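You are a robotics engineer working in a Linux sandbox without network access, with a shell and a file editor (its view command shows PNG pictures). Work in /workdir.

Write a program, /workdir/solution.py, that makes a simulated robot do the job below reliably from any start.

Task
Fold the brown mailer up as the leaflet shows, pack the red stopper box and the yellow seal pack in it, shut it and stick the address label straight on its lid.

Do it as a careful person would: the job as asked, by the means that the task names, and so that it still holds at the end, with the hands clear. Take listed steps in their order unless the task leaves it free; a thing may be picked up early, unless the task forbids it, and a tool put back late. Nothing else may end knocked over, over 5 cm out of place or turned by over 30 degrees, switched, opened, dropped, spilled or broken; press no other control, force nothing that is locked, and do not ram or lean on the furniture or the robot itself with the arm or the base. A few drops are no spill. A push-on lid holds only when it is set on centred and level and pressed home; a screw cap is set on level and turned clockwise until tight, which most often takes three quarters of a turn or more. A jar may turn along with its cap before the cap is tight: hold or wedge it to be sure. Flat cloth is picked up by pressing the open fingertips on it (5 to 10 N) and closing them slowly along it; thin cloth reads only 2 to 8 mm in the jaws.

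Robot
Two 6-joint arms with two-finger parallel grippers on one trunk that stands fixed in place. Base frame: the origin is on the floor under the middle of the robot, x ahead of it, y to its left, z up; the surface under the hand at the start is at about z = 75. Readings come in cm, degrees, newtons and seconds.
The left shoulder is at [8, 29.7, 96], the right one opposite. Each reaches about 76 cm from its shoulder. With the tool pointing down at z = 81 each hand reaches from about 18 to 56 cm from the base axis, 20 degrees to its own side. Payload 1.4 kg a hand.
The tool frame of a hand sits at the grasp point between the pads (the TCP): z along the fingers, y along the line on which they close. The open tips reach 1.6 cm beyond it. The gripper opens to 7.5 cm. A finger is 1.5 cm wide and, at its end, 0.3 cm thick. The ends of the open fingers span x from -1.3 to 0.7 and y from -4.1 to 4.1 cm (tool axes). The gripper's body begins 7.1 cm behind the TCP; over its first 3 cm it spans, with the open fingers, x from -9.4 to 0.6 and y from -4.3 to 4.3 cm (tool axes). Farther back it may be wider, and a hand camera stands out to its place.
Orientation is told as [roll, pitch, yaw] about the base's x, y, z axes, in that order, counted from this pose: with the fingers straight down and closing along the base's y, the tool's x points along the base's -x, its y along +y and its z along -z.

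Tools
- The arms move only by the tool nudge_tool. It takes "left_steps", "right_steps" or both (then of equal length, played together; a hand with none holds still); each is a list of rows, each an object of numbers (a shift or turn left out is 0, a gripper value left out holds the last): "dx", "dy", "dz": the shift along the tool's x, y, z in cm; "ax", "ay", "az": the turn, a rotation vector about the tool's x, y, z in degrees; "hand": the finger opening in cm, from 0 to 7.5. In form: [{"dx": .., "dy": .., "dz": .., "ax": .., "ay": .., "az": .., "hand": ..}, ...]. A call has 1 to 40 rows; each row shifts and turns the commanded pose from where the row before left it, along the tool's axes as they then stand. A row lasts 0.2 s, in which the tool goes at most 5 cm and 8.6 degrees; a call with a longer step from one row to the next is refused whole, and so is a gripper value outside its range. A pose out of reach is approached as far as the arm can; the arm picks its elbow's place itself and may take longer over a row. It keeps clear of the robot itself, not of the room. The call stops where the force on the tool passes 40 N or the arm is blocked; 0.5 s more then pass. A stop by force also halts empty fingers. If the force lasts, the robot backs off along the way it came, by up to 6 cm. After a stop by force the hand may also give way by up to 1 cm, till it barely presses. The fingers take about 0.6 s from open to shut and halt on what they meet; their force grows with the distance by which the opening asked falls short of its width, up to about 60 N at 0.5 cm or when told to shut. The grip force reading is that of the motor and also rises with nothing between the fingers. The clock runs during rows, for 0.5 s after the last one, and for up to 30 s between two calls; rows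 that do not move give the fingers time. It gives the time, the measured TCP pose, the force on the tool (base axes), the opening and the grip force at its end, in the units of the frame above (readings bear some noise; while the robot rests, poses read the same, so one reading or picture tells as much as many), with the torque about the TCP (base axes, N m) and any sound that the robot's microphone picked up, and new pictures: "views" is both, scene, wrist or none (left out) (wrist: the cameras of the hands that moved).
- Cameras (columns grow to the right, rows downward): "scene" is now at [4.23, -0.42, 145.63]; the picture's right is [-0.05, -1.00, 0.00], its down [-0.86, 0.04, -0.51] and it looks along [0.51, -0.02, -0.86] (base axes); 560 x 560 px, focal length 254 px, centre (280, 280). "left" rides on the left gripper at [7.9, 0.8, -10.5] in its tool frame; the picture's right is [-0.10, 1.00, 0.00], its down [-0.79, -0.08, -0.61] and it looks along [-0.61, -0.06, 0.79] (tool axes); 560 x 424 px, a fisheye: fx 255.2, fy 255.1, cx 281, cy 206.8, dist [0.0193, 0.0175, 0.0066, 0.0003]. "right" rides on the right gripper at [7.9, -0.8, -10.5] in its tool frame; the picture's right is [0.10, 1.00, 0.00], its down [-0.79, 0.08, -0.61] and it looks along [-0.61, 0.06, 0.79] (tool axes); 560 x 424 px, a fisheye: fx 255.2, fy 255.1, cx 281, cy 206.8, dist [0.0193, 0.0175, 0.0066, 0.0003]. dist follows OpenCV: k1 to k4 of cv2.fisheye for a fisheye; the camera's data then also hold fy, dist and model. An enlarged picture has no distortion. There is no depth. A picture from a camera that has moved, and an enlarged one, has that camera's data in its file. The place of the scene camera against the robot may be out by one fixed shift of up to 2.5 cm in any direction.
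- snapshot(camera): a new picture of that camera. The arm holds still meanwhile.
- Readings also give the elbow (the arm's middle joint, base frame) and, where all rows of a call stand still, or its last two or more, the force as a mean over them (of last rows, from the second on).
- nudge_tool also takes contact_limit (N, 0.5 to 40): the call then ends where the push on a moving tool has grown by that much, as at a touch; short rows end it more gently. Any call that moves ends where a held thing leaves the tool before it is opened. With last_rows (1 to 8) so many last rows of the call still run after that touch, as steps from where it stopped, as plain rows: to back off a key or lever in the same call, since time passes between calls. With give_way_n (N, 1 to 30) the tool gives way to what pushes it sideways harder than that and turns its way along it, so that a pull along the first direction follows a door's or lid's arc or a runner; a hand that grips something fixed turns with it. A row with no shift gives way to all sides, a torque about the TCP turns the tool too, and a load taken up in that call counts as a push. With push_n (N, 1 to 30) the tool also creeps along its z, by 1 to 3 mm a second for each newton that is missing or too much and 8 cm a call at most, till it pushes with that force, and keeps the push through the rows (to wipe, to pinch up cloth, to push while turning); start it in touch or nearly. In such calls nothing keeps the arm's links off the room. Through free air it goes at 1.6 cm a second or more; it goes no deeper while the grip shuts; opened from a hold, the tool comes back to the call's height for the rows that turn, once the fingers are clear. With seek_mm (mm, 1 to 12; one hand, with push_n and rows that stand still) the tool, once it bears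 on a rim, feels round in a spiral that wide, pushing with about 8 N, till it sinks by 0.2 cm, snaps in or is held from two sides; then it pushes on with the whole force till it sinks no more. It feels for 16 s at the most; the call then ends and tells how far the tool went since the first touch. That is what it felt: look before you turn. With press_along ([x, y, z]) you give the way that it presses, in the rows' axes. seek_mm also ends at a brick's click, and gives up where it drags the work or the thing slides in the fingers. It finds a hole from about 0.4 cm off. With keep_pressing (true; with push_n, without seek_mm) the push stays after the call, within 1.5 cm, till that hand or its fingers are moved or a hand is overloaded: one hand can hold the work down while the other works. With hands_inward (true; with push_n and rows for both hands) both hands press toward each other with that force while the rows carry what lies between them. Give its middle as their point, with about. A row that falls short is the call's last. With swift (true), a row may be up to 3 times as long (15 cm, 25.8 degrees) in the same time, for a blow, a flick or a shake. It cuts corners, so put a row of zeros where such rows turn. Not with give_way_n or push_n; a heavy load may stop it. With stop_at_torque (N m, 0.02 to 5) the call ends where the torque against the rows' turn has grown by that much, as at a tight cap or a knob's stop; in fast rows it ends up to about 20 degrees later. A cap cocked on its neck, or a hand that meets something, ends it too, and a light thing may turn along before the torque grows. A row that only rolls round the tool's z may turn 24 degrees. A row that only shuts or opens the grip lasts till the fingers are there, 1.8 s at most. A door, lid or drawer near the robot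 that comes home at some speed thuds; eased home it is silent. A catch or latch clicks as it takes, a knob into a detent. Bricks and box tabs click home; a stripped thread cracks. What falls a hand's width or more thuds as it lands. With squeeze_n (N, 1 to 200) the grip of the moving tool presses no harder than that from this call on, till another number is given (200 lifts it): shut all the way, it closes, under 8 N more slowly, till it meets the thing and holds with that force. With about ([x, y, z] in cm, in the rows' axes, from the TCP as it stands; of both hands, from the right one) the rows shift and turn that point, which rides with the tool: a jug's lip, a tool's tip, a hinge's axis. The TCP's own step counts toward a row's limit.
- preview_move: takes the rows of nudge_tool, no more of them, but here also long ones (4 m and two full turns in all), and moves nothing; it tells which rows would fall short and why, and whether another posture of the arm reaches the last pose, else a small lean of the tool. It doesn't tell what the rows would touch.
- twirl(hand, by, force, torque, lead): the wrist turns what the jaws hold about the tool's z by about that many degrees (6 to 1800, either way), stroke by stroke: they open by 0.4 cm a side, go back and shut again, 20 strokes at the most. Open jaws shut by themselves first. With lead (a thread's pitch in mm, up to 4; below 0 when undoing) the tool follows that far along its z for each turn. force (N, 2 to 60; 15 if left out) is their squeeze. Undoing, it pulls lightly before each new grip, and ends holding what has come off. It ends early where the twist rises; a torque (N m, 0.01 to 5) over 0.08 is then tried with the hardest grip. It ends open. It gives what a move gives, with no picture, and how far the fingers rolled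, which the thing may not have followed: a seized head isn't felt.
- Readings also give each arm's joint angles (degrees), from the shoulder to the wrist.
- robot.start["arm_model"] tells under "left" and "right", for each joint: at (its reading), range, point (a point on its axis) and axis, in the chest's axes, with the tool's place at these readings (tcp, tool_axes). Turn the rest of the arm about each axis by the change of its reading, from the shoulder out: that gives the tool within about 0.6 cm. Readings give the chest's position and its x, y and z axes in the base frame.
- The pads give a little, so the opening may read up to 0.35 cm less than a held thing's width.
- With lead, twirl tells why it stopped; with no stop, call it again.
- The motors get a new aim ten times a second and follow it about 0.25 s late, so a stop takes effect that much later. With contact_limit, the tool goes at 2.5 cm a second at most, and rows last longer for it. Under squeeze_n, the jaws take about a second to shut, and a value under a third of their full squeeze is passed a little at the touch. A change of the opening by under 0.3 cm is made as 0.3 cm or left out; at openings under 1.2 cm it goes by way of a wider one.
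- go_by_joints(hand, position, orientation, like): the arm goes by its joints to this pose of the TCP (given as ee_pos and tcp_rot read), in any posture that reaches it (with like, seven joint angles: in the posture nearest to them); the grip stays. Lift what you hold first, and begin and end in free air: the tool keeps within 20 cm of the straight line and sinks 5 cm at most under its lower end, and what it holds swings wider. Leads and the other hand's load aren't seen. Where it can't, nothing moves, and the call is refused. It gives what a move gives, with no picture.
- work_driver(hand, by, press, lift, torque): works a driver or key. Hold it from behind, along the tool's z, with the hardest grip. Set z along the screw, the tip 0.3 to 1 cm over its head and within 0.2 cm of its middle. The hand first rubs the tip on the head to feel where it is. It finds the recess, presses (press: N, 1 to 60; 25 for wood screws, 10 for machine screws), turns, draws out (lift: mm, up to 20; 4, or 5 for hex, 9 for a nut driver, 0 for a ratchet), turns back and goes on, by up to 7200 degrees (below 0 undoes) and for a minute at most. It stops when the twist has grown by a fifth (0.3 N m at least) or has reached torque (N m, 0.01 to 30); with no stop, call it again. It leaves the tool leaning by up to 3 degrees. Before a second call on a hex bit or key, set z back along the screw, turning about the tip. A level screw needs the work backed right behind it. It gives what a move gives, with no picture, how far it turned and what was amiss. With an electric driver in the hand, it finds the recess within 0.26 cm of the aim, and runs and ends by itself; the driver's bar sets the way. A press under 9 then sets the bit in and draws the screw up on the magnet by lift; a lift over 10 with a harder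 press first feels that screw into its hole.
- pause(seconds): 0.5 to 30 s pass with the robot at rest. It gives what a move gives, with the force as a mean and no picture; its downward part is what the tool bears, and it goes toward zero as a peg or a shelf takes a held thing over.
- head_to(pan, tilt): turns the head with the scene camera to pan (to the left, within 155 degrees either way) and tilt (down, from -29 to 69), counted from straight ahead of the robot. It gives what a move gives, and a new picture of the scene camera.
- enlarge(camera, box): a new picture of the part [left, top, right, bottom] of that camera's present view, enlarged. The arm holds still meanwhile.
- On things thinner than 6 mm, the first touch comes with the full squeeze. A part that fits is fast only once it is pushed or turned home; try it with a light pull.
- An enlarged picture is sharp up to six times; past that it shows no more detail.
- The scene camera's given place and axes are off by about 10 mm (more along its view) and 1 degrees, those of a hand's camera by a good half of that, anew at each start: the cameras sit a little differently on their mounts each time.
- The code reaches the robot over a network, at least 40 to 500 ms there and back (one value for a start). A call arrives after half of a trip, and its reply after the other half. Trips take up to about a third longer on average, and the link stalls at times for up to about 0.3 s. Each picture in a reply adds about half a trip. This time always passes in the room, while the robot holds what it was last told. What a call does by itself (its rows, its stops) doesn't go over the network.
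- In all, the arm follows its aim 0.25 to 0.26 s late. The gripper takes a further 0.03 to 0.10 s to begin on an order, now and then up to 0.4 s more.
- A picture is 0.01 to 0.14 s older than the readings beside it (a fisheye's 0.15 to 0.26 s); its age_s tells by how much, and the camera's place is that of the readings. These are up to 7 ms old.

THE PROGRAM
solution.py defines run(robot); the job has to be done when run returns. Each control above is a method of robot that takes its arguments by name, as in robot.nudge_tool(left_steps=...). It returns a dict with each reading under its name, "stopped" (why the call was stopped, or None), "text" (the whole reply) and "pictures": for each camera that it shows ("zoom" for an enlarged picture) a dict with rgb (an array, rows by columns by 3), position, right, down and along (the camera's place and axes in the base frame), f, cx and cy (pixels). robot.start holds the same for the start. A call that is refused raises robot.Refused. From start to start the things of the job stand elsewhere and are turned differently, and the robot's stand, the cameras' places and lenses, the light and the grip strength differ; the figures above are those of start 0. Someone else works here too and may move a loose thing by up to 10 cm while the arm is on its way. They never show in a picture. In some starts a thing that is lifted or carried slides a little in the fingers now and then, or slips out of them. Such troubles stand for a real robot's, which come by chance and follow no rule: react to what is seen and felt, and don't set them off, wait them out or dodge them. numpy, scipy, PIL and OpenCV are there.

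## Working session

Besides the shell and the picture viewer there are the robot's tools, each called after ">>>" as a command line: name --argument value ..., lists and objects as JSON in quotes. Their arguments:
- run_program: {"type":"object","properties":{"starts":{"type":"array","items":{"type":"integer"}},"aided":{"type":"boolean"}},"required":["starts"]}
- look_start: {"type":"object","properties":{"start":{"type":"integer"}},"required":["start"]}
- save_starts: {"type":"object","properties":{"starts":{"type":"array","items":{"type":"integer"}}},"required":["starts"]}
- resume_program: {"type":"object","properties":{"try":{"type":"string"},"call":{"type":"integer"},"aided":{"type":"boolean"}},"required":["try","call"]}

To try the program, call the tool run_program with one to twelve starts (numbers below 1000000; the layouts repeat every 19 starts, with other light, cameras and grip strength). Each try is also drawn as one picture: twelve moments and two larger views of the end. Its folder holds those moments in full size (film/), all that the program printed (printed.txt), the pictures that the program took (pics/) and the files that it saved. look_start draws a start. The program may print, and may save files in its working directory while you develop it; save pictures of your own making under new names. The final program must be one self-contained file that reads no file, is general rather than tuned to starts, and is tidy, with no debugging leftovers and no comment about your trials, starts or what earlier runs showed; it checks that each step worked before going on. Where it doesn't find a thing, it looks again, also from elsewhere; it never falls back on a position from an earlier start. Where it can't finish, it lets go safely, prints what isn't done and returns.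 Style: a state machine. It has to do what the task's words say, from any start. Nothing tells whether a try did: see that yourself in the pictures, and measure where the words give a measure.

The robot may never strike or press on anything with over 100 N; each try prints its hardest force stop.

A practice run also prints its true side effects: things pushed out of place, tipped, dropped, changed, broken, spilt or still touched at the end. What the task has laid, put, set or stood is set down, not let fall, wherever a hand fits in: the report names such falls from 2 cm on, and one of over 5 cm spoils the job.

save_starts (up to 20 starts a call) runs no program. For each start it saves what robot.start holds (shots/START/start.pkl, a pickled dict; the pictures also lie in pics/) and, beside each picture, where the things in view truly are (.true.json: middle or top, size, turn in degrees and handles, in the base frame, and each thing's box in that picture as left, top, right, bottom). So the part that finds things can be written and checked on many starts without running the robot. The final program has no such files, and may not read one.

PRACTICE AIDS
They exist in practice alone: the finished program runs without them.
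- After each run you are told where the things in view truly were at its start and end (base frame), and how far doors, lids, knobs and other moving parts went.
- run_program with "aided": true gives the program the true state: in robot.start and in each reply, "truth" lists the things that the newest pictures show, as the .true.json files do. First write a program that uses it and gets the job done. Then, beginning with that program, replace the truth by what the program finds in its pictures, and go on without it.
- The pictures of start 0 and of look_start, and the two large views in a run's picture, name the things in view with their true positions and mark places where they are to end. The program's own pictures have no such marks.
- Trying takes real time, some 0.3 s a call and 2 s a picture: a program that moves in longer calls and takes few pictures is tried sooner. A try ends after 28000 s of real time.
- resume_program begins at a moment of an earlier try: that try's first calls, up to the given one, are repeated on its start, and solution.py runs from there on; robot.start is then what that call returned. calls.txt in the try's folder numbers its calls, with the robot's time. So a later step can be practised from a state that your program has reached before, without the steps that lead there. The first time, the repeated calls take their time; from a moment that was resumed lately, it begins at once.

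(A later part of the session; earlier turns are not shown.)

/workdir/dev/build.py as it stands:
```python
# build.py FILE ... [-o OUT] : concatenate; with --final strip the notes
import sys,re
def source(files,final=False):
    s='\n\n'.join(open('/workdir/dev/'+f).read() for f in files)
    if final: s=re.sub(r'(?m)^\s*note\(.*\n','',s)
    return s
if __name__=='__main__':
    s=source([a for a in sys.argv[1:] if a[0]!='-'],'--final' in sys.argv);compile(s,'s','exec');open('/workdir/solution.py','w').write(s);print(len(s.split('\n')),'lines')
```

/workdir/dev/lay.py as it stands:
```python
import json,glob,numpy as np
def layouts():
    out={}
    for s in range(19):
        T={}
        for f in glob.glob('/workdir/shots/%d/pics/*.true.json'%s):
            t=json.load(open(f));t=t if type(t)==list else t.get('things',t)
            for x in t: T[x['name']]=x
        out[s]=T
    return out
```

```bash
cd /workdir/dev; cat fin/c_arms.py; cat fin/z_dev.py fin/z_run.py
```

```text
Shortfall = namedtuple("Shortfall", "row missing why")


def parking(hand):
    return Pose(vec(22, 40 * SIDE[hand], 100), DOWN, 0)


def rows_through(poses):
    """The rows of nudge_tool that lead from the first of the poses through the others."""
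    rows = []
    for a, b in zip(poses, poses[1:]):
        row = dict(zip(("dx", "dy", "dz", "ax", "ay", "az"), np.r_[(b.p - a.p) @ a.R, rotvec(a.R.T @ b.R)].tolist()))
        rows.append(row if b.opening is None else {**row, "hand": float(b.opening)})
    return rows


def shortfalls(reply):
    """For each hand that the robot halted short of a row's end: the row, the distance and angle missing, and why."""
    found = {key.split()[0]: re.search(r"row (\d+)(.*?)(?:short by ([\d.]+) cm and ([\d.]+)|$)", str(value))
             for key, value in reply.items() if "out of reach" in key}
    return {hand: Shortfall(int(match[1]) - 1, vec(match[3] or 0, match[4] or 0), match[2])
            for hand, match in found.items() if match}


class Arms:
    """The two arms. Poses are true ones: what the motors read is put right by the joints' skew and an offset."""

    def __init__(self, robot):
        self.robot, self.now, self.clicks, self.unsure = robot, dict(robot.start), 0, set()
        self.skew = {hand: np.zeros(6) for hand in SIDE}
        self.offset = {hand: np.zeros(3) for hand in SIDE}
        self.told = {hand: self.reading(hand) for hand in SIDE}

    def call(self, name, **arguments):
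        try:
            reply = getattr(self.robot, name)(**arguments)
        except self.robot.Refused as refusal:
            raise Trouble(f"the robot refused a call: {refusal}") from refusal
        self.now.update(reply)
        self.clicks += "click" in str(reply.get("heard"))
        return reply

    def reading(self, hand):
        return Pose(np.array(self.now[hand + "_ee_pos"], float), from_rpy(self.now[hand + "_tcp_rot"]))

    def opening(self, hand):
        return self.now[hand + "_opening"]

    def as_true(self, hand, pose):
        return shifted(bent(hand, pose, self.skew[hand]), self.offset[hand])

    def as_read(self, hand, pose):
        return bent(hand, shifted(pose, -self.offset[hand]), -self.skew[hand])

    def joints(self, hand, pose):
        """What the motors read with the hand at pose, and the least room to a limit."""
        return joints_for(hand, pose.p - self.offset[hand], pose.R, self.skew[hand])

    def pose(self, hand):
        """Where the hand is."""
        return self.as_true(hand, self.reading(hand))

    def aim(self, hand):
        """Where the hand was last told to be."""
        return opened(self.as_true(hand, self.told[hand]), None)

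    def point(self, hand, offset):
        """Where a point that rides with the tool is now."""
        pose = self.pose(hand)
        return pose.p + pose.R @ offset

    def balls(self, hand):
        return pose_balls(hand, opened(self.pose(hand), self.opening(hand)))

    def told_balls(self, hand):
        """The arm as the robot reckons it when it keeps its arms apart."""
        return pose_balls(hand, opened(self.told[hand], self.opening(hand)))

    def cover(self):
        """Balls round all that the two arms may hide from a camera."""
        centres, radii = (np.concatenate(part) for part in zip(*map(self.balls, SIDE)))
        return centres, radii + np.where(radii > 3, 1.1, 0.3)

    def spare(self, hand, pose):
        """How far the arm, with its hand at pose, is from its joints' limits and from the robot's body."""
        q, room = self.joints(hand, pose)
        return room, own_room(*arm_balls(hand, q, max(4, pose.opening or 0)), hand) if room > 0 else -np.inf

    def may_descend(self, hand, pose):
        """Ask the robot whether it would let the hand come down to a pose that is near its body."""
        if self.opening(hand) < pose.opening - 0.5:
            self.grip(hand, pose.opening)
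        way = [self.as_read(hand, shifted(pose, shift)) for shift in ((6, 0, 10), (0, 0, 4.5), (-0.5, 0, -0.5))]
        start, goal = (joints_for(hand, p, R)[0] for p, R, _ in (self.told[hand], way[0]))
        way = [self.told[hand]] + [Pose(*chain(hand, q)[2:]) for q in np.linspace(start, goal, 8)[1:-1]] + way
        return "fall short" not in self.call("preview_move", **{hand + "_steps": rows_through(way)})["text"]

    def divide(self, ways, speed, spin):
        """Cut the ways into rows. Gives for each row the number of the pose that it heads for, and where it ends."""
        legs, ends, last = [], [], self.told
        for leg, poses in enumerate(zip(*ways.values())):
            goals = dict(zip(ways, poses))
            cramped = any(own_room(*pose_balls(*goal), goal[0]) < 1.5 for goal in goals.items())
            limits = np.minimum((speed, spin), (0.8, 3.5)) if cramped else (speed, spin)
            count = max(1, int(np.ceil(np.max([apart(last[hand], goals[hand]) / limits for hand in ways]))))
            legs += [leg] * count
            ends += [{hand: blend(last[hand], goals[hand], x, x) for hand in ways} for x in np.arange(1, count + 1) / count]
            last = goals
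        return legs, ends

    def play(self, ways, speed, spin, options, misses=0):
        length = max(map(len, ways.values()))
        ways = {hand: way + way[-1:] * (length - len(way)) for hand, way in ways.items()}
        legs, ends = self.divide(ways, speed, spin)
        while ends:
            stops = [dict(self.told)] + ends[:40]
            rows = {hand + "_steps": rows_through([stop[hand] for stop in stops]) for hand in ways}
            reply = self.call("nudge_tool", **rows, **options)
            if reply["stopped"]:
                # A stop makes both hands' measured poses their commanded ones.
                meant, self.told = self.told, {hand: self.reading(hand) for hand in SIDE}
                self.unsure.update(SIDE)
                row = re.search(r"row (\d+).*(left the tool|near the robot's body)", reply["stopped"])
                if not row or misses > 2:
                    raise Trouble(reply["stopped"])
                leg = legs[np.clip(int(row[1]) - 1, 0, len(legs) - 1)]
                rest = {hand: ways[hand][leg:] if hand in ways else [opened(meant[hand], None)] for hand in SIDE}
                return self.play(rest, min(speed, 1), spin, {}, misses + 1)
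            short = shortfalls(reply)
            if short:
                row = min(shortfall.row for shortfall in short.values())
                self.told.update(stops[row + 1])
                rest = {hand: way[legs[row]:] for hand, way in ways.items()}
                for hand, (_, missing, why) in short.items():
                    start, end = stops[row][hand], stops[row + 1][hand]
                    self.told[hand] = blend(start, end, *np.maximum(1 - missing / (apart(start, end) + 1e-6), 0))
                    self.unsure.add(hand)
                if misses > 4:
                    raise OutOfReach("the way was out of reach")
                if "other arm" in why and len(ways) == 1 and misses < 2:
                    self.make_way(OTHER[hand])
                else:
                    rest.update({hand: self.cut_short(hand, rest[hand]) for hand in short})
                return self.play(rest, speed, spin, options, misses + 1)
            self.told.update(stops[-1])
            legs, ends = legs[40:], ends[40:]

    def make_way(self, hand):
        """Lean a hand about its fingertips, away from the other arm."""
        pose, mine, other = opened(self.told[hand], None), self.told_balls(hand), self.told_balls(OTHER[hand])
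        room, tip = room_between(mine, other), pose.p + pose.R @ TIP
        i, j = np.unravel_index(room.argmin(), room.shape)
        axis = unit(np.cross(mine[0][i] - tip, mine[0][i] - other[0][j]))
        note("make way", hand, axis, room.min())
        self.play({hand: [swung(pose, tip, turn(axis, 5))]}, 1, 2, {}, misses=4)

    def cut_short(self, hand, way):
        """The rest of a way whose first pose the hand has fallen short of, if it got near enough."""
        missed = [np.allclose(pose.p, way[0].p) for pose in way]
        if (apart(self.told[hand], way[0]) > ((1.2, 8) if missed[-1] else (3.5, 15))).any():
            raise OutOfReach("a pose was out of reach")
        return [opened(self.told[hand], pose.opening) if skip else pose for pose, skip in zip(way, missed)]

    def move(self, ways, speed=3.0):
        """Take each hand through its poses, in rows of at most speed (cm)."""
        ways = {hand: [self.as_read(hand, pose) for pose in way] for hand, way in ways.items()}
        self.play(ways, speed, min(7, 2 + 2.5 * speed), {})

    def go(self, hand, *way, speed=3.0):
        self.move({hand: way}, speed)

    def withdraw(self, hand, *way, speed=3.0):
        """Take a hand away from its work, as far along the way as it can go."""
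        with contextlib.suppress(OutOfReach):
            self.move({hand: way}, speed)

    def grip(self, hand, opening, squeeze=200):
        """Move the fingers only."""
        self.play({hand: [opened(self.told[hand], opening)]}, 1, 1, {"squeeze_n": squeeze})

    def anchor(self, hand):
        """After a stop, give the arm its pose anew in the base frame, so that it is known again."""
        if hand in self.unsure:
            pose = self.told[hand]
            rpy = Rotation.from_matrix(pose.R @ DOWN).as_euler("xyz", degrees=True)
            self.call("go_by_joints", hand=hand, position=pose.p.tolist(), orientation=rpy.tolist(),
                      like=list(self.now[hand + "_joint angles"]))
            note("anchored", hand, self.reading(hand).p - pose.p)
            self.unsure.discard(hand)

    def settle(self, hand, p, rounds=3):
        """Make up for the soft joints until the TCP stands at p. Gives by how much the aim lies off p."""
        for _ in range(rounds):
            error = p - self.pose(hand).p
            size = np.linalg.norm(error)
            if size < 0.25:
                break
            self.go(hand, shifted(self.aim(hand), 0.9 * error * min(1, 3 / size)), speed=0.6)
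        return self.aim(hand).p - p

    def way_to(self, hand, pose, points, want=3.0):
        """Poses that lead through free air to pose, clear of the points and of the other arm."""
        (start, _), (goal, room) = self.joints(hand, self.aim(hand)), self.joints(hand, pose)
        if room < -6:
            raise Trouble(f"the {hand} hand cannot reach its place")
        opening = max(self.opening(hand) if pose.opening is None else pose.opening, 0)
        route, tight = Obstacles(self, hand, points).route(start, goal, opening, want)
        note("route", hand, len(route), round(tight, 1)) if tight > 0.3 or len(route) > 2 else 0
        way = []
        for a, b in zip(route, route[1:]):
            for count in itertools.count(max(1, int(np.abs(b - a).max() / 6))):
                leg = [Pose(*chain(hand, q)[2:], pose.opening) for q in np.linspace(a, b, count + 1)]
                if all((apart(m, n) < (2.95, 6.8)).all() for m, n in zip(leg, leg[1:])):
                    break
            way += [self.as_true(hand, step) for step in leg[1:]]
        return way[:-1] + [pose]
import pickle as _pickle, time as _time
_LOG = []
def note(*a):
    def f(x):
        if isinstance(x, (float, np.floating)): return '%.2f' % x
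        if isinstance(x, np.ndarray): return str(np.round(x, 1).tolist()).replace(' ', '')
        return str(x)
    print(len(_LOG), *map(f, a), file=open('log.txt', 'a'))
class Logged:
    def __init__(s, robot):
        s.robot = robot; s.start = robot.start; s.Refused = robot.Refused; s.last = dict(robot.start); s.said = {}
    def __getattr__(s, name):
        def call(**k):
            r = getattr(s.robot, name)(**k); s.last.update(r)
            keep = {a: b for a, b in s.last.items() if a not in ('text', 'arm_model', 'heard', 'pictures', 'truth') and 'reach' not in a}
            keep.update({a: b for a, b in r.items() if a != 'text'})
            _LOG.append((name, k, keep))
            for a, b in r.items():
                if (a in ('heard', 'stopped') and b) or 'out of reach' in a: note('  !!', a, str(b)[:170])
            if name == 'preview_move': note('  preview', r['text'][-150:].replace('\n', ' '))
            for h in SIDE:
                if h + '_steps' in k and name == 'nudge_tool':
                    p, R = vec(*r[h + '_ee_pos']), from_rpy(r[h + '_tcp_rot'])
                    note('   .', h[0], 't%.0f' % r['time'], 'tip', p + R @ TIP, 'F', vec(*r[h + '_ft_force']), 'o', r[h + '_opening'])
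            if name == 'enlarge':
                out = []
                for t in [t for t in r.get('truth', []) if 'centre' in t]:
                    n = t['name'].replace('brown mailer', '').strip().replace('left ', 'L').replace('right ', 'R').replace('front ', 'f').replace('back ', 'b').replace(' wall', '').replace('lid wing', 'wing').replace(' flap', '')
                    v = round(t['now']) if 'now' in t else '%s %s %s' % (str(t['centre']).replace(' ', ''), t['yaw'] + (90 if n in ('', 'address label') else 0), t['tilt'])
                    if s.said.get(n, 0) != v: out.append('%s %s' % (n[:6] or 'M', v))
                    s.said[n] = v
                if out: note('  T', '; '.join(out))
            return r
        return call
def save_log(): _pickle.dump(_LOG, open('log.pkl', 'wb'))
_CFG = dict(stop=None, troubles=4, resume=None, until=1500)
#CFG
class _Halt(Exception): pass
_STATES, _note, _JOB = {}, note, []
def _snap(j):
    a, e = j.arms, j.eyes
    return dict(shape=j.shape and (j.shape.origin, j.shape.M, dict(j.shape.angles)), room=j.room and (j.room.outline, j.room.fixed), zone=j.zone,
                items={n: tuple(i) for n, i in j.items.items()}, stations=dict(j.stations), moved=set(j.moved), latched=set(j.latched), label=j.label and tuple(j.label),
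                skew=dict(a.skew), offset=dict(a.offset), told={h: tuple(p) for h, p in a.told.items()}, unsure=set(a.unsure), fix=e.fix, tint=e.tint, gaze=e.gaze, hc={h: (tuple(x), t) for h, (x, t) in e.hand_cameras.items()},
                now={k: v for k, v in a.now.items() if k not in ('pictures', 'truth', 'text')})
def _restore(j, d):
    a, e = j.arms, j.eyes
    j.shape = Shape(*d['shape']); j.room = Room(a, *d['room']); j.zone = d['zone']; j.items = {n: Item(*i) for n, i in d['items'].items()}
    j.stations, j.moved, j.latched = d['stations'], d['moved'], d['latched']; j.label = d['label'] and Held(*d['label']); a.skew, a.offset, a.unsure = d['skew'], d['offset'], d['unsure']
    a.told = {h: Pose(*p) for h, p in d['told'].items()}; e.fix, e.tint, e.gaze = d['fix'], d['tint'], d['gaze']; a.now.update(d['now']); e.hand_cameras = {h: (Errors(*x), t) for h, (x, t) in d['hc'].items()}
def note(*a):
    _note(*a)
    if a[0] == '==':
        _STATES[len(_LOG)] = a[1], _snap(_JOB[0]); _pickle.dump(_STATES, open('states.pkl', 'wb'))
        if a[1] == _CFG['stop'] or a[4] > _CFG['until']: raise _Halt
    if a[0] == 'TROUBLE':
        _CFG['troubles'] -= 1
        if _CFG['troubles'] <= 0: raise _Halt
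def run(robot):
    robot = Logged(robot); keep = None
    if _CFG['resume']:
        name, keep = _pickle.load(open('/workdir/runs/%s/states.pkl' % _CFG['resume'][0], 'rb'))[_CFG['resume'][1]]
        robot.start = {**keep['now'], **robot.start}; robot.last = dict(robot.start)
    job = Job(robot); _JOB.append(job)
    if keep:
        _restore(job, keep); job.eyes.wide()
        def survey(): return getattr(job, name)
        job.survey = survey
    try: job.run()
    except _Halt: pass
    finally: save_log()
```

```bash
cd /workdir/dev; cat /tmp/u2.py; cat ideal.py | head -120; time python ideal.py 6 | cut -c1-200 | head -50
```

```text
import sys,glob;sys.argv=sys.argv[:1]
exec(open('/workdir/dev/rp.py').read().split("if __name__")[0])
np.set_printoptions(suppress=True,precision=1,linewidth=200)
K=pickle.load(open('/workdir/dev/skews.pkl','rb'))
class A(Arms):
    def __init__(s,k): s.skew,s.offset=K[k]
a=A(6);it=Item(vec(20.7,21.5,-82),SIZES['red stopper box'])
for h in SIDE:
  for rolls in ((0,),(10,-10),(14,-14)):
    R=[]
    for g in itertools.starmap(Grasp,itertools.product((30,24,38,12,0,-12,-24,45,52),(0,1,2,3),(0,12,-12,17,-17),rolls,(0,180))):
        p=taking(g,it.place)
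        if not straddles(p,it): continue
        s=np.min([a.spare(h,x) for x in (p,shifted(p,HOVER))],0)
        if s[0]>2.5: R.append((round(s[1],1),round(s[0]),tuple(g)))
    print(h,*[str(r).replace('np.float64','').replace(' ','') for r in sorted(R,reverse=True)[:5]])
"""Ideal-world dry run of the whole job: arms follow exactly, looks confirm the belief."""
import sys,pickle,time,traceback;sys.path.insert(0,'/workdir/dev')
from build import source
from lay import layouts
exec(compile(source(['fin/%s.py'%f for f in 'a_core b_shape c_arms d_plan e_eyes f_moves g_job'.split()]),'/tmp/all.py','exec'))
open('/tmp/all.py','w').write(source(['fin/%s.py'%f for f in 'a_core b_shape c_arms d_plan e_eyes f_moves g_job'.split()]))
VERB=0;SEED=next((int(a[2:]) for a in sys.argv if a[:2]=='-s'),None)
def fmt(a): return ' '.join('%s%s'%(x[0][0],tuple(x[1])) if isinstance(x,tuple) and len(x)==2 and isinstance(x[1],Grasp) else '%.1f'%x if isinstance(x,(float,np.floating)) else str(np.round(x,1).tolist()).replace(' ','') if isinstance(x,np.ndarray) else str(x) for x in a)
def note(*a):
    if a[0]=='TROUBLE': print('    ',fmt(a));raise SystemExit
    if VERB or a[0] in ('stations','aside','shove','TROUBLE','label grasp') or (a[0]=='route' and a[3]>1.5): print('    ',fmt(a))
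class Ideal:
    class Refused(Exception): pass
    def __init__(s,r):
        s.cmd={h:Pose(vec(*r[h+'_ee_pos']),from_rpy(r[h+'_tcp_rot'])) for h in SIDE};s.open={h:7.5 for h in SIDE};s.t=0;s.job=None;s.low={};s.width=None;s.start=s.reply();s.calls=0
    def reply(s):
        r={'time':s.t,'stopped':None}
        for h in SIDE:
            p,R=s.cmd[h][:2];r.update({h+'_ee_pos':p.tolist(),h+'_tcp_rot':Rotation.from_matrix(R@DOWN).as_euler('xyz',degrees=True).tolist(),h+'_opening':max(s.open[h],s.width[1] if s.width and s.width[0]==h else .22),h+'_joint angles':[0]*7})
        return r
    def preview_move(s,**k):
        (h,rr),=k.items();h=h.split('_')[0];p,R=s.cmd[h][:2]
        for w in rr: p=p+R@vec(w['dx'],w['dy'],w['dz']);R=R@from_rotvec(vec(w['ax'],w['ay'],w['az']))
        o=own_room(*pose_balls(h,Pose(p,R,7.5)),h);print('     preview %.1f'%o);return {'text':'fall short' if o<-.7 else 'ok'}
    def worst(s,k,v):
        fr=[f.name for f in traceback.extract_stack() if f.filename=='/tmp/all.py' and f.name not in('call','play','move','go','work','run','reach')]
        key=(k,'/'.join(fr[:3]));s.low[key]=min(s.low.get(key,99),v)
    def nudge_tool(s,left_steps=None,right_steps=None,**k):
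        rows={h:r for h,r in (('left',left_steps),('right',right_steps)) if r};n=len(next(iter(rows.values())));s.t+=.2*n+.5+.3;s.calls+=1
        assert n<=40 and all(len(r)==n for r in rows.values())
        for i in range(n):
            for h,rr in rows.items():
                w=rr[i];p,R=s.cmd[h][:2];dp=vec(*[w.get(k,0) for k in ('dx','dy','dz')]);dr=vec(*[w.get(k,0) for k in ('ax','ay','az')])
                assert np.linalg.norm(dp)<=5 and np.linalg.norm(dr)<=8.6 and 0<=w.get('hand',0)<=7.5,w
                s.cmd[h]=Pose(p+R@dp,R@from_rotvec(dr));s.open[h]=w.get('hand',s.open[h])
                q,room=joints_for(h,*s.cmd[h][:2]);b=arm_balls(h,q,s.open[h])
                if room<2: s.worst('J'+h[0],room)
                o=own_room(*b,h)
                if o<-.3: s.worst('body'+h[0],o)
                b=pose_balls(h,opened(s.job.arms.as_true(h,s.cmd[h]),s.open[h]))
                if s.job.room:
                    c=s.job.room.clearance(*b)
                    if c<.8: s.worst('fixed'+h[0],c)
                    for nm,it in s.job.items.items():
                        if not (s.job.load and s.job.load[0]==nm) and not any(f.name in('pick','set_down','set_on_table','put_in') for f in traceback.extract_stack()):
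                            c=(cdist(b[0],item_points(it)).min(1)-b[1]).min()
                            if c<-.2: s.worst(nm[:3]+h[0],c)
            g=room_between(*[pose_balls(h,opened(s.cmd[h],s.open[h])) for h in SIDE]).min()
            if g<.5: s.worst("arms",g)
        return s.reply()
LAY=layouts();SKEWS=pickle.load(open('/workdir/dev/skews.pkl','rb'));ROOMS=pickle.load(open('/workdir/dev/rooms.pkl','rb'))
class Mock(Job):
    def survey(s):
        T=s.T;m=T['brown mailer'];s.room=None;s.shape=Shape(vec(*m['centre'][:2],75),turn(EZ,m['yaw']+90),{})
        s.eyes.sight=lambda *a:1
        for h in SIDE: s.sight(h)
        if SEED is None and s.k in SKEWS: s.arms.skew,s.arms.offset=SKEWS[s.k]
        if SEED is not None:
            g=np.random.default_rng([SEED,s.k])
            for h in SIDE:
                k=np.clip(g.normal(0,1,6),-2,2)*(.3,.1,.1,3.2,1.6,2);u=Pose(vec(40,30*SIDE[h],85),turn(EY,-5)@DOWN);b=bent(h,u,k)
                s.arms.skew[h],s.arms.offset[h]=k,u.p-b.p+(u.R-b.R)@TIP
            print('     skew',fmt([s.arms.skew[h][3:] for h in SIDE]))
        s.items={n:Item(vec(*T[n]['centre'][:2],wrap(2*T[n]['yaw'])/2),SIZES[n]) for n in SIZES};l=T['address label'];s.lab=lab=vec(*l['centre'][:2],wrap(l['yaw']+90))
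        if s.k in ROOMS: s.room=Room(s.arms,*ROOMS[s.k])
        else:
            feeder=vec(*put(vec(4.15,0,0),lab)[:2],lab[2]);s.room=Room(s.arms,rectangle({11:29,16:31,9:24}.get(s.k,17.5),84,-60,42),np.vstack([block_points(feeder,feeder[2],FEEDER),put(corners(LABEL,FEEDER[2]),lab)]))
        s.eyes.search=lambda f:lab;s.eyes.label_at=lambda *a:((0,0,0),.9 if s.arms.opening('right')<.3 and s.arms.aim('right').p[1]>-25 or s.stuck else 0);s.stuck=0
        t=time.time();s.plan();print('     plan %.1fs'%(time.time()-t));return s.fold_back_ears
    def look(s,ranges=()):
        s.arms.robot.t+=2
        c=s.room.clearance(put(s.card(),s.place)) if s.room else 9
        if c<1: s.arms.robot.worst('card',c)
    def find(s,n): s.arms.robot.t+=2;return s.items[n]
    def pick(s,n,h,g):
        g0=s.arms.grip
        def grip(*a): s.arms.robot.width=(h,s.items[n].size[1]);g0(*a)
        s.arms.grip=grip;super().pick(n,h,g);s.arms.grip=g0
    def set_down(s,*a): super().set_down(*a);s.arms.robot.width=None
    def seat_tabs(s,h,c): s.arms.clicks+=1;super().seat_tabs(h,c)
    def show_label(s): r=super().show_label();s.stuck=1;return r
    def tuck_in(s,h):
        p=s.arms.point;side=s.side('right');s.arms.point=lambda *a:side.at(*tuck_spot(sys._getframe(1).f_locals['lid'])) if 'lid' in sys._getframe(1).f_locals else p(*a);super().tuck_in(h);s.arms.point=p
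    def check_below(s,n,h): return s.items[n]
    def start_front_wall(s,h): print('     scoop',h,s.room.choose(FRONT_WALL_WAYS,front_wall_needs,s.stations['front wall']));super().start_front_wall(h)
if __name__=='__main__':
    VERB='-v' in sys.argv
    for k in [int(a) for a in sys.argv[1:] if a[0]!='-'] or range(19):
        t0=time.time();R=Ideal(pickle.load(open('/workdir/shots/%d/start.pkl'%k,'rb')));J=Mock(R);R.job=J;J.T=LAY[k];J.k=k;print('== layout',k,flush=True)
        try: J.run()
        except SystemExit: pass
        except Exception: traceback.print_exc()
        print('     t %.0f calls %d cpu %.0f'%(R.t,R.calls,time.time()-t0),'; '.join('%s %s %.1f'%(*a,v) for a,v in R.low.items() if not('peel' in a[1] and v>-.6) and not(a[0][0]=='J' and v>0)),flush=True)
== layout 6
     stations [31.0,4.0,-5.0] [40.0,6.0,0.0] [37.0,3.0,5.0] [44.0,5.0,0.0] [39.0,3.0,5.0] [43.0,5.0,-5.0]
     plan 8.1s
     preview -3.0
     preview -2.1
     preview -1.5
     preview -1.2
     preview -0.6
     aside red stopper box r(30, 0, 0, 10, 180) [20.7,21.5,-82.0] None
     preview -3.0
     preview -2.1
     preview -1.5
     preview -1.2
     preview -0.6
     aside red stopper box r(30, 0, 0, 10, 180) [20.7,21.5,-82.0] None
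     preview -3.0
     preview -2.1
     preview -1.5
     preview -1.2
     preview -0.6
     aside red stopper box r(30, 0, 0, 10, 180) [20.7,21.5,-82.0] None
     scoop right ('right', 25)
     preview -3.0
     preview -3.0
     preview -2.1
     preview -1.5
     preview -1.2
     preview -0.6
     aside red stopper box r(30, 0, 0, 10, 180) [20.7,21.5,-82.0] [34.0,20.0,20.3]
     label grasp 42 20 (3, -0.2)
Done. The label lies 0 degrees off straight.
     t 884 calls 271 cpu 30 
real	0m30.121s
user	0m30.199s
sys	0m0.084s
```

```bash
cd /workdir/dev; sed -n 150,328p fin/a_core.py
```

```text
def blend(a, b, shift_share, turn_share):
    return Pose(a.p + shift_share * (b.p - a.p), a.R @ from_rotvec(turn_share * rotvec(a.R.T @ b.R)), b.opening)


TABLE = 75.0
DECK = (13.5, 84.0)
CARD = 0.25
TIP = vec(0, 0, 1.6)


def rectangle(u0, u1, v0, v1):
    return [(u0, v0), (u1, v0), (u1, v1), (u0, v1)]


def cut_out():
    """The blank's panels: parent, a point on the crease, its axis and the outline (u to the lid, v to the left)."""
    tuck = [(25.24, 8.25), (29.6, 8.25), (31.15, 7.6), (31.8, 6.05)]
    ear = [(6.45, 9.48), (6.45, 14.75), (6.8, 15.1), (11.4, 15.1), (12.8, 12.65), (13, 9.48)]
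    wing = [(13.5, 8.7), (14.1, 10.7), (15.3, 12.2), (16.9, 13.7), (18.6, 14.85), (22.4, 14.85), (24.55, 8.7)]
    panels = {
        "base": (None, (0, 0), EX, rectangle(-6.15, 6.15, -9.83, 9.83)),
        "front wall": ("base", (-6.15, 0), EY, rectangle(-13.15, -6.15, -9.48, 9.48)),
        "back wall": ("base", (6.15, 0), -EY, rectangle(6.15, 13.23, -9.48, 9.48)),
        "lid": ("back wall", (13.23, 0), -EY, rectangle(13.23, 25.24, -8.7, 8.7)),
        "tuck flap": ("lid", (25.24, 0), -EY, tuck + [(u, -v) for u, v in tuck[::-1]]),
    }
    for hand, s in SIDE.items():
        for name, parent, v0, outline in (
                ("front ear", "front wall", 9.48, [(-u, v) for u, v in ear]),
                ("back ear", "back wall", 9.48, ear),
                ("lid wing", "lid", 8.7, wing),
                ("outer wall", "base", 9.83, rectangle(-6.27, 6.27, 9.83, 16.92)),
                ("wall top", hand + " outer wall", 16.92, rectangle(-5.85, 5.85, 16.92, 17.6)),
                ("inner wall", hand + " wall top", 17.6, [(-5.85, 17.6), (5.85, 17.6), (5.55, 24.35), (-5.55, 24.35)])):
            panels[f"{hand} {name}"] = (parent, (0, s * v0), s * EX, [(u, s * v) for u, v in outline])
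    return {name: (parent, vec(*point, 0), axis, np.c_[outline, np.zeros(len(outline))])
            for name, (parent, point, axis, outline) in panels.items()}


PANELS = cut_out()


def fill(outline, step=1.2):
    """Points all over a flat outline."""
    low, high = outline.min(0), outline.max(0)
    grid = [(u, v, 0) for u in np.arange(low[0], high[0], step) for v in np.arange(low[1], high[1], step)]
    shape = outline[:, :2].astype(np.float32)
    inside = [p for p in grid if cv2.pointPolygonTest(shape, (float(p[0]), float(p[1])), False) > 0]
    rim = [np.linspace(a, b, int(np.linalg.norm(b - a) / step) + 2) for a, b in zip(outline, np.roll(outline, -1, 0))]
    return np.vstack([np.reshape(inside, (-1, 3))] + rim)


FILLED = {name: fill(panel[3]) for name, panel in PANELS.items()}


def placements(origin, M, angles):
    """For each panel, the turn and shift that take it from the flat blank into the room."""
    placed = {"base": (M, origin + M[:, 2] * CARD / 2)}
    for name, (parent, point, axis, _) in list(PANELS.items())[1:]:
        R, t = placed[parent]
        bend = turn(axis, angles.get(name, 0))
        placed[name] = (R @ bend, t + R @ (point - bend @ point))
    return placed


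def block_points(centre, yaw, size):
    """Points on the top and the sides of a block that stands on the table."""
    a, b, height = size
    top = fill(np.c_[rectangle(-a / 2, a / 2, -b / 2, b / 2), np.zeros(4)], 1.5)
    rim = top[(np.abs(top[:, 0]) > a / 2 - 0.01) | (np.abs(top[:, 1]) > b / 2 - 0.01)]
    points = np.vstack([top + EZ * height] + [rim + EZ * z for z in np.arange(1, height - 0.5, 1.5)])
    return points @ turn(EZ, yaw).T + vec(*centre[:2], TABLE)


@functools.lru_cache(maxsize=None)
def hand_balls(opening):
    """Balls (x, y, z, radius in tool axes) that cover the fingers, the body and the camera."""
    balls = []
    for s in (1, -1):
        for z, thick in ((1.2, 0.3), (0, 0.6), (-1.5, 0.9), (-3.2, 1.6), (-5, 2.4), (-7, 2.8)):
            radius = max(0.5, thick / 2)
            for x in np.linspace(0.6 - radius, z - 2.2 + radius, int((2.8 - z) / (1.6 * radius)) + 1):
                balls.append((x, s * (opening + thick) / 2, z, radius))
    balls += [(x, y, -9, 1.9) for x in np.linspace(-7.8, -1, 4) for y in (-2.8, 0, 2.8)]
    balls += [(-4.4, 0, z, 3.3) for z in (-12, -15)]
    balls += [(2, 0, -11, 1), (4, 0, -11, 1), (6, 0, -11, 1), (8.8, 0, -11.6, 2.6)]
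    return np.array(balls)


def arm_balls(hand, q, opening):
    """Centres and radii of balls that cover the hand, the wrist and the arm, in this order."""
    points, _, p, R = chain(hand, q)
    balls = hand_balls(round(opening, 1))
    links = [np.linspace(points[5], points[3], 3), np.linspace(points[3], points[2], 7)[1:],
             np.linspace(points[2], points[1], 7)[1:]]
    centres = np.vstack([p + balls[:, :3] @ R.T] + links)
    return centres, np.r_[balls[:, 3], [3.8] * 3, [3.7] * 12]


def pose_balls(hand, pose):
    return arm_balls(hand, joints_for(hand, pose.p, pose.R)[0], pose.opening or 0)


def gaps(a, b):
    """The distances between the balls of two sets."""
    return cdist(a[0], b[0]) - a[1][:, None] - b[1]


def room_between(a, b):
    """How much nearer the robot lets each ball of one arm come to each ball of the other."""
    room = gaps(a, b) - 1.1
    room[-13:] -= 1.3
    room[:, -13:] -= 1.3
    return room


def own_room(centres, radii, hand):
    """How much nearer the robot lets an arm's balls come to its deck, its shoulder and its own upper arm."""
    moving, size = centres[:-6], radii[:-6]
    dx, dz = moving[:, 0] - DECK[0], moving[:, 2] - DECK[1]
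    deck = np.hypot(np.maximum(dx, 0), np.maximum(dz, 0)) + np.minimum(np.maximum(dx, dz), 0) - size
    fixed = np.vstack([centres[-6:], vec(6, 30 * SIDE[hand], 88)])
    arm = cdist(moving[:-6], fixed).min(1) - size[:-6] - 3.7
    return min(deck[:-13].min() - 3.4, deck[-13:].min() - 2.4, arm.min() - 0.8)


class Obstacles:
    """What one arm has to keep clear of. Joint angles are those of the motors."""

    def __init__(self, arms, hand, points):
        self.hand, self.skew, self.offset = hand, arms.skew[hand], arms.offset[hand]
        self.tree, self.other_arm = cKDTree(points), arms.told_balls(OTHER[hand])

    def room(self, q, opening):
        centres, radii = arm_balls(self.hand, q + self.skew, opening)
        centres += self.offset
        things = (self.tree.query(centres, distance_upper_bound=12)[0] - radii).min()
        table = (centres[:, 2] - radii).min() - TABLE
        as_read = arm_balls(self.hand, q, opening)
        return min(things, table, room_between(as_read, self.other_arm).min() - 0.4, own_room(*as_read, self.hand), 8)

    def route(self, start, goal, opening, want=3.0):
        """Joint angles to pass on the way from start to goal, and by how much the route is too tight."""
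        ends = [(q, chain(self.hand, q), self.room(q, opening)) for q in (start, goal)]

        def pinch(a, b, give_up):
            worst = 0
            steps = np.linspace(a, b, int(np.abs(b - a).max() / 4) + 3)
            for q in steps[np.argsort(np.abs(np.linspace(-1, 1, len(steps))))]:
                need = min([want] + [room - 0.3 + np.abs(q - end).max() / 12 for end, _, room in ends])
                worst = max(worst, need - self.room(q, opening))
                if worst >= give_up:
                    break
            return worst

        best, least = [start, goal], pinch(start, goal, np.inf)
        chance = np.random.default_rng(0)
        for attempt in range(150):
            if least <= 0:
                break
            spread = 4 + attempt / 8
            vias = []
            for _, (_, _, p, R), _ in ends:
                shift = chance.normal(0, spread / 2, 3) + vec(0, SIDE[self.hand] * 0.4, 0.7) * spread
                q, room = joints_for(self.hand, p + shift - R[:, 2] * chance.uniform(0, spread), R)
                if room > 6 and chance.random() < 0.75:
                    vias.append(q)
            if len(vias) < 2 and attempt % 2:
                middle = np.mean([start, goal], 0) + chance.normal(0, 2 * spread, 6)
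                vias = [np.clip(middle, JOINT_LOW + (8, 8, 40, 8, 8, 8), JOINT_HIGH - 8)]
            route, worst = [start] + vias + [goal], 0
            for a, b in zip(route, route[1:]):
                worst = max(worst, pinch(a, b, least))
                if worst >= least:
                    break
            else:
                best, least = route, worst
        return best, least
```

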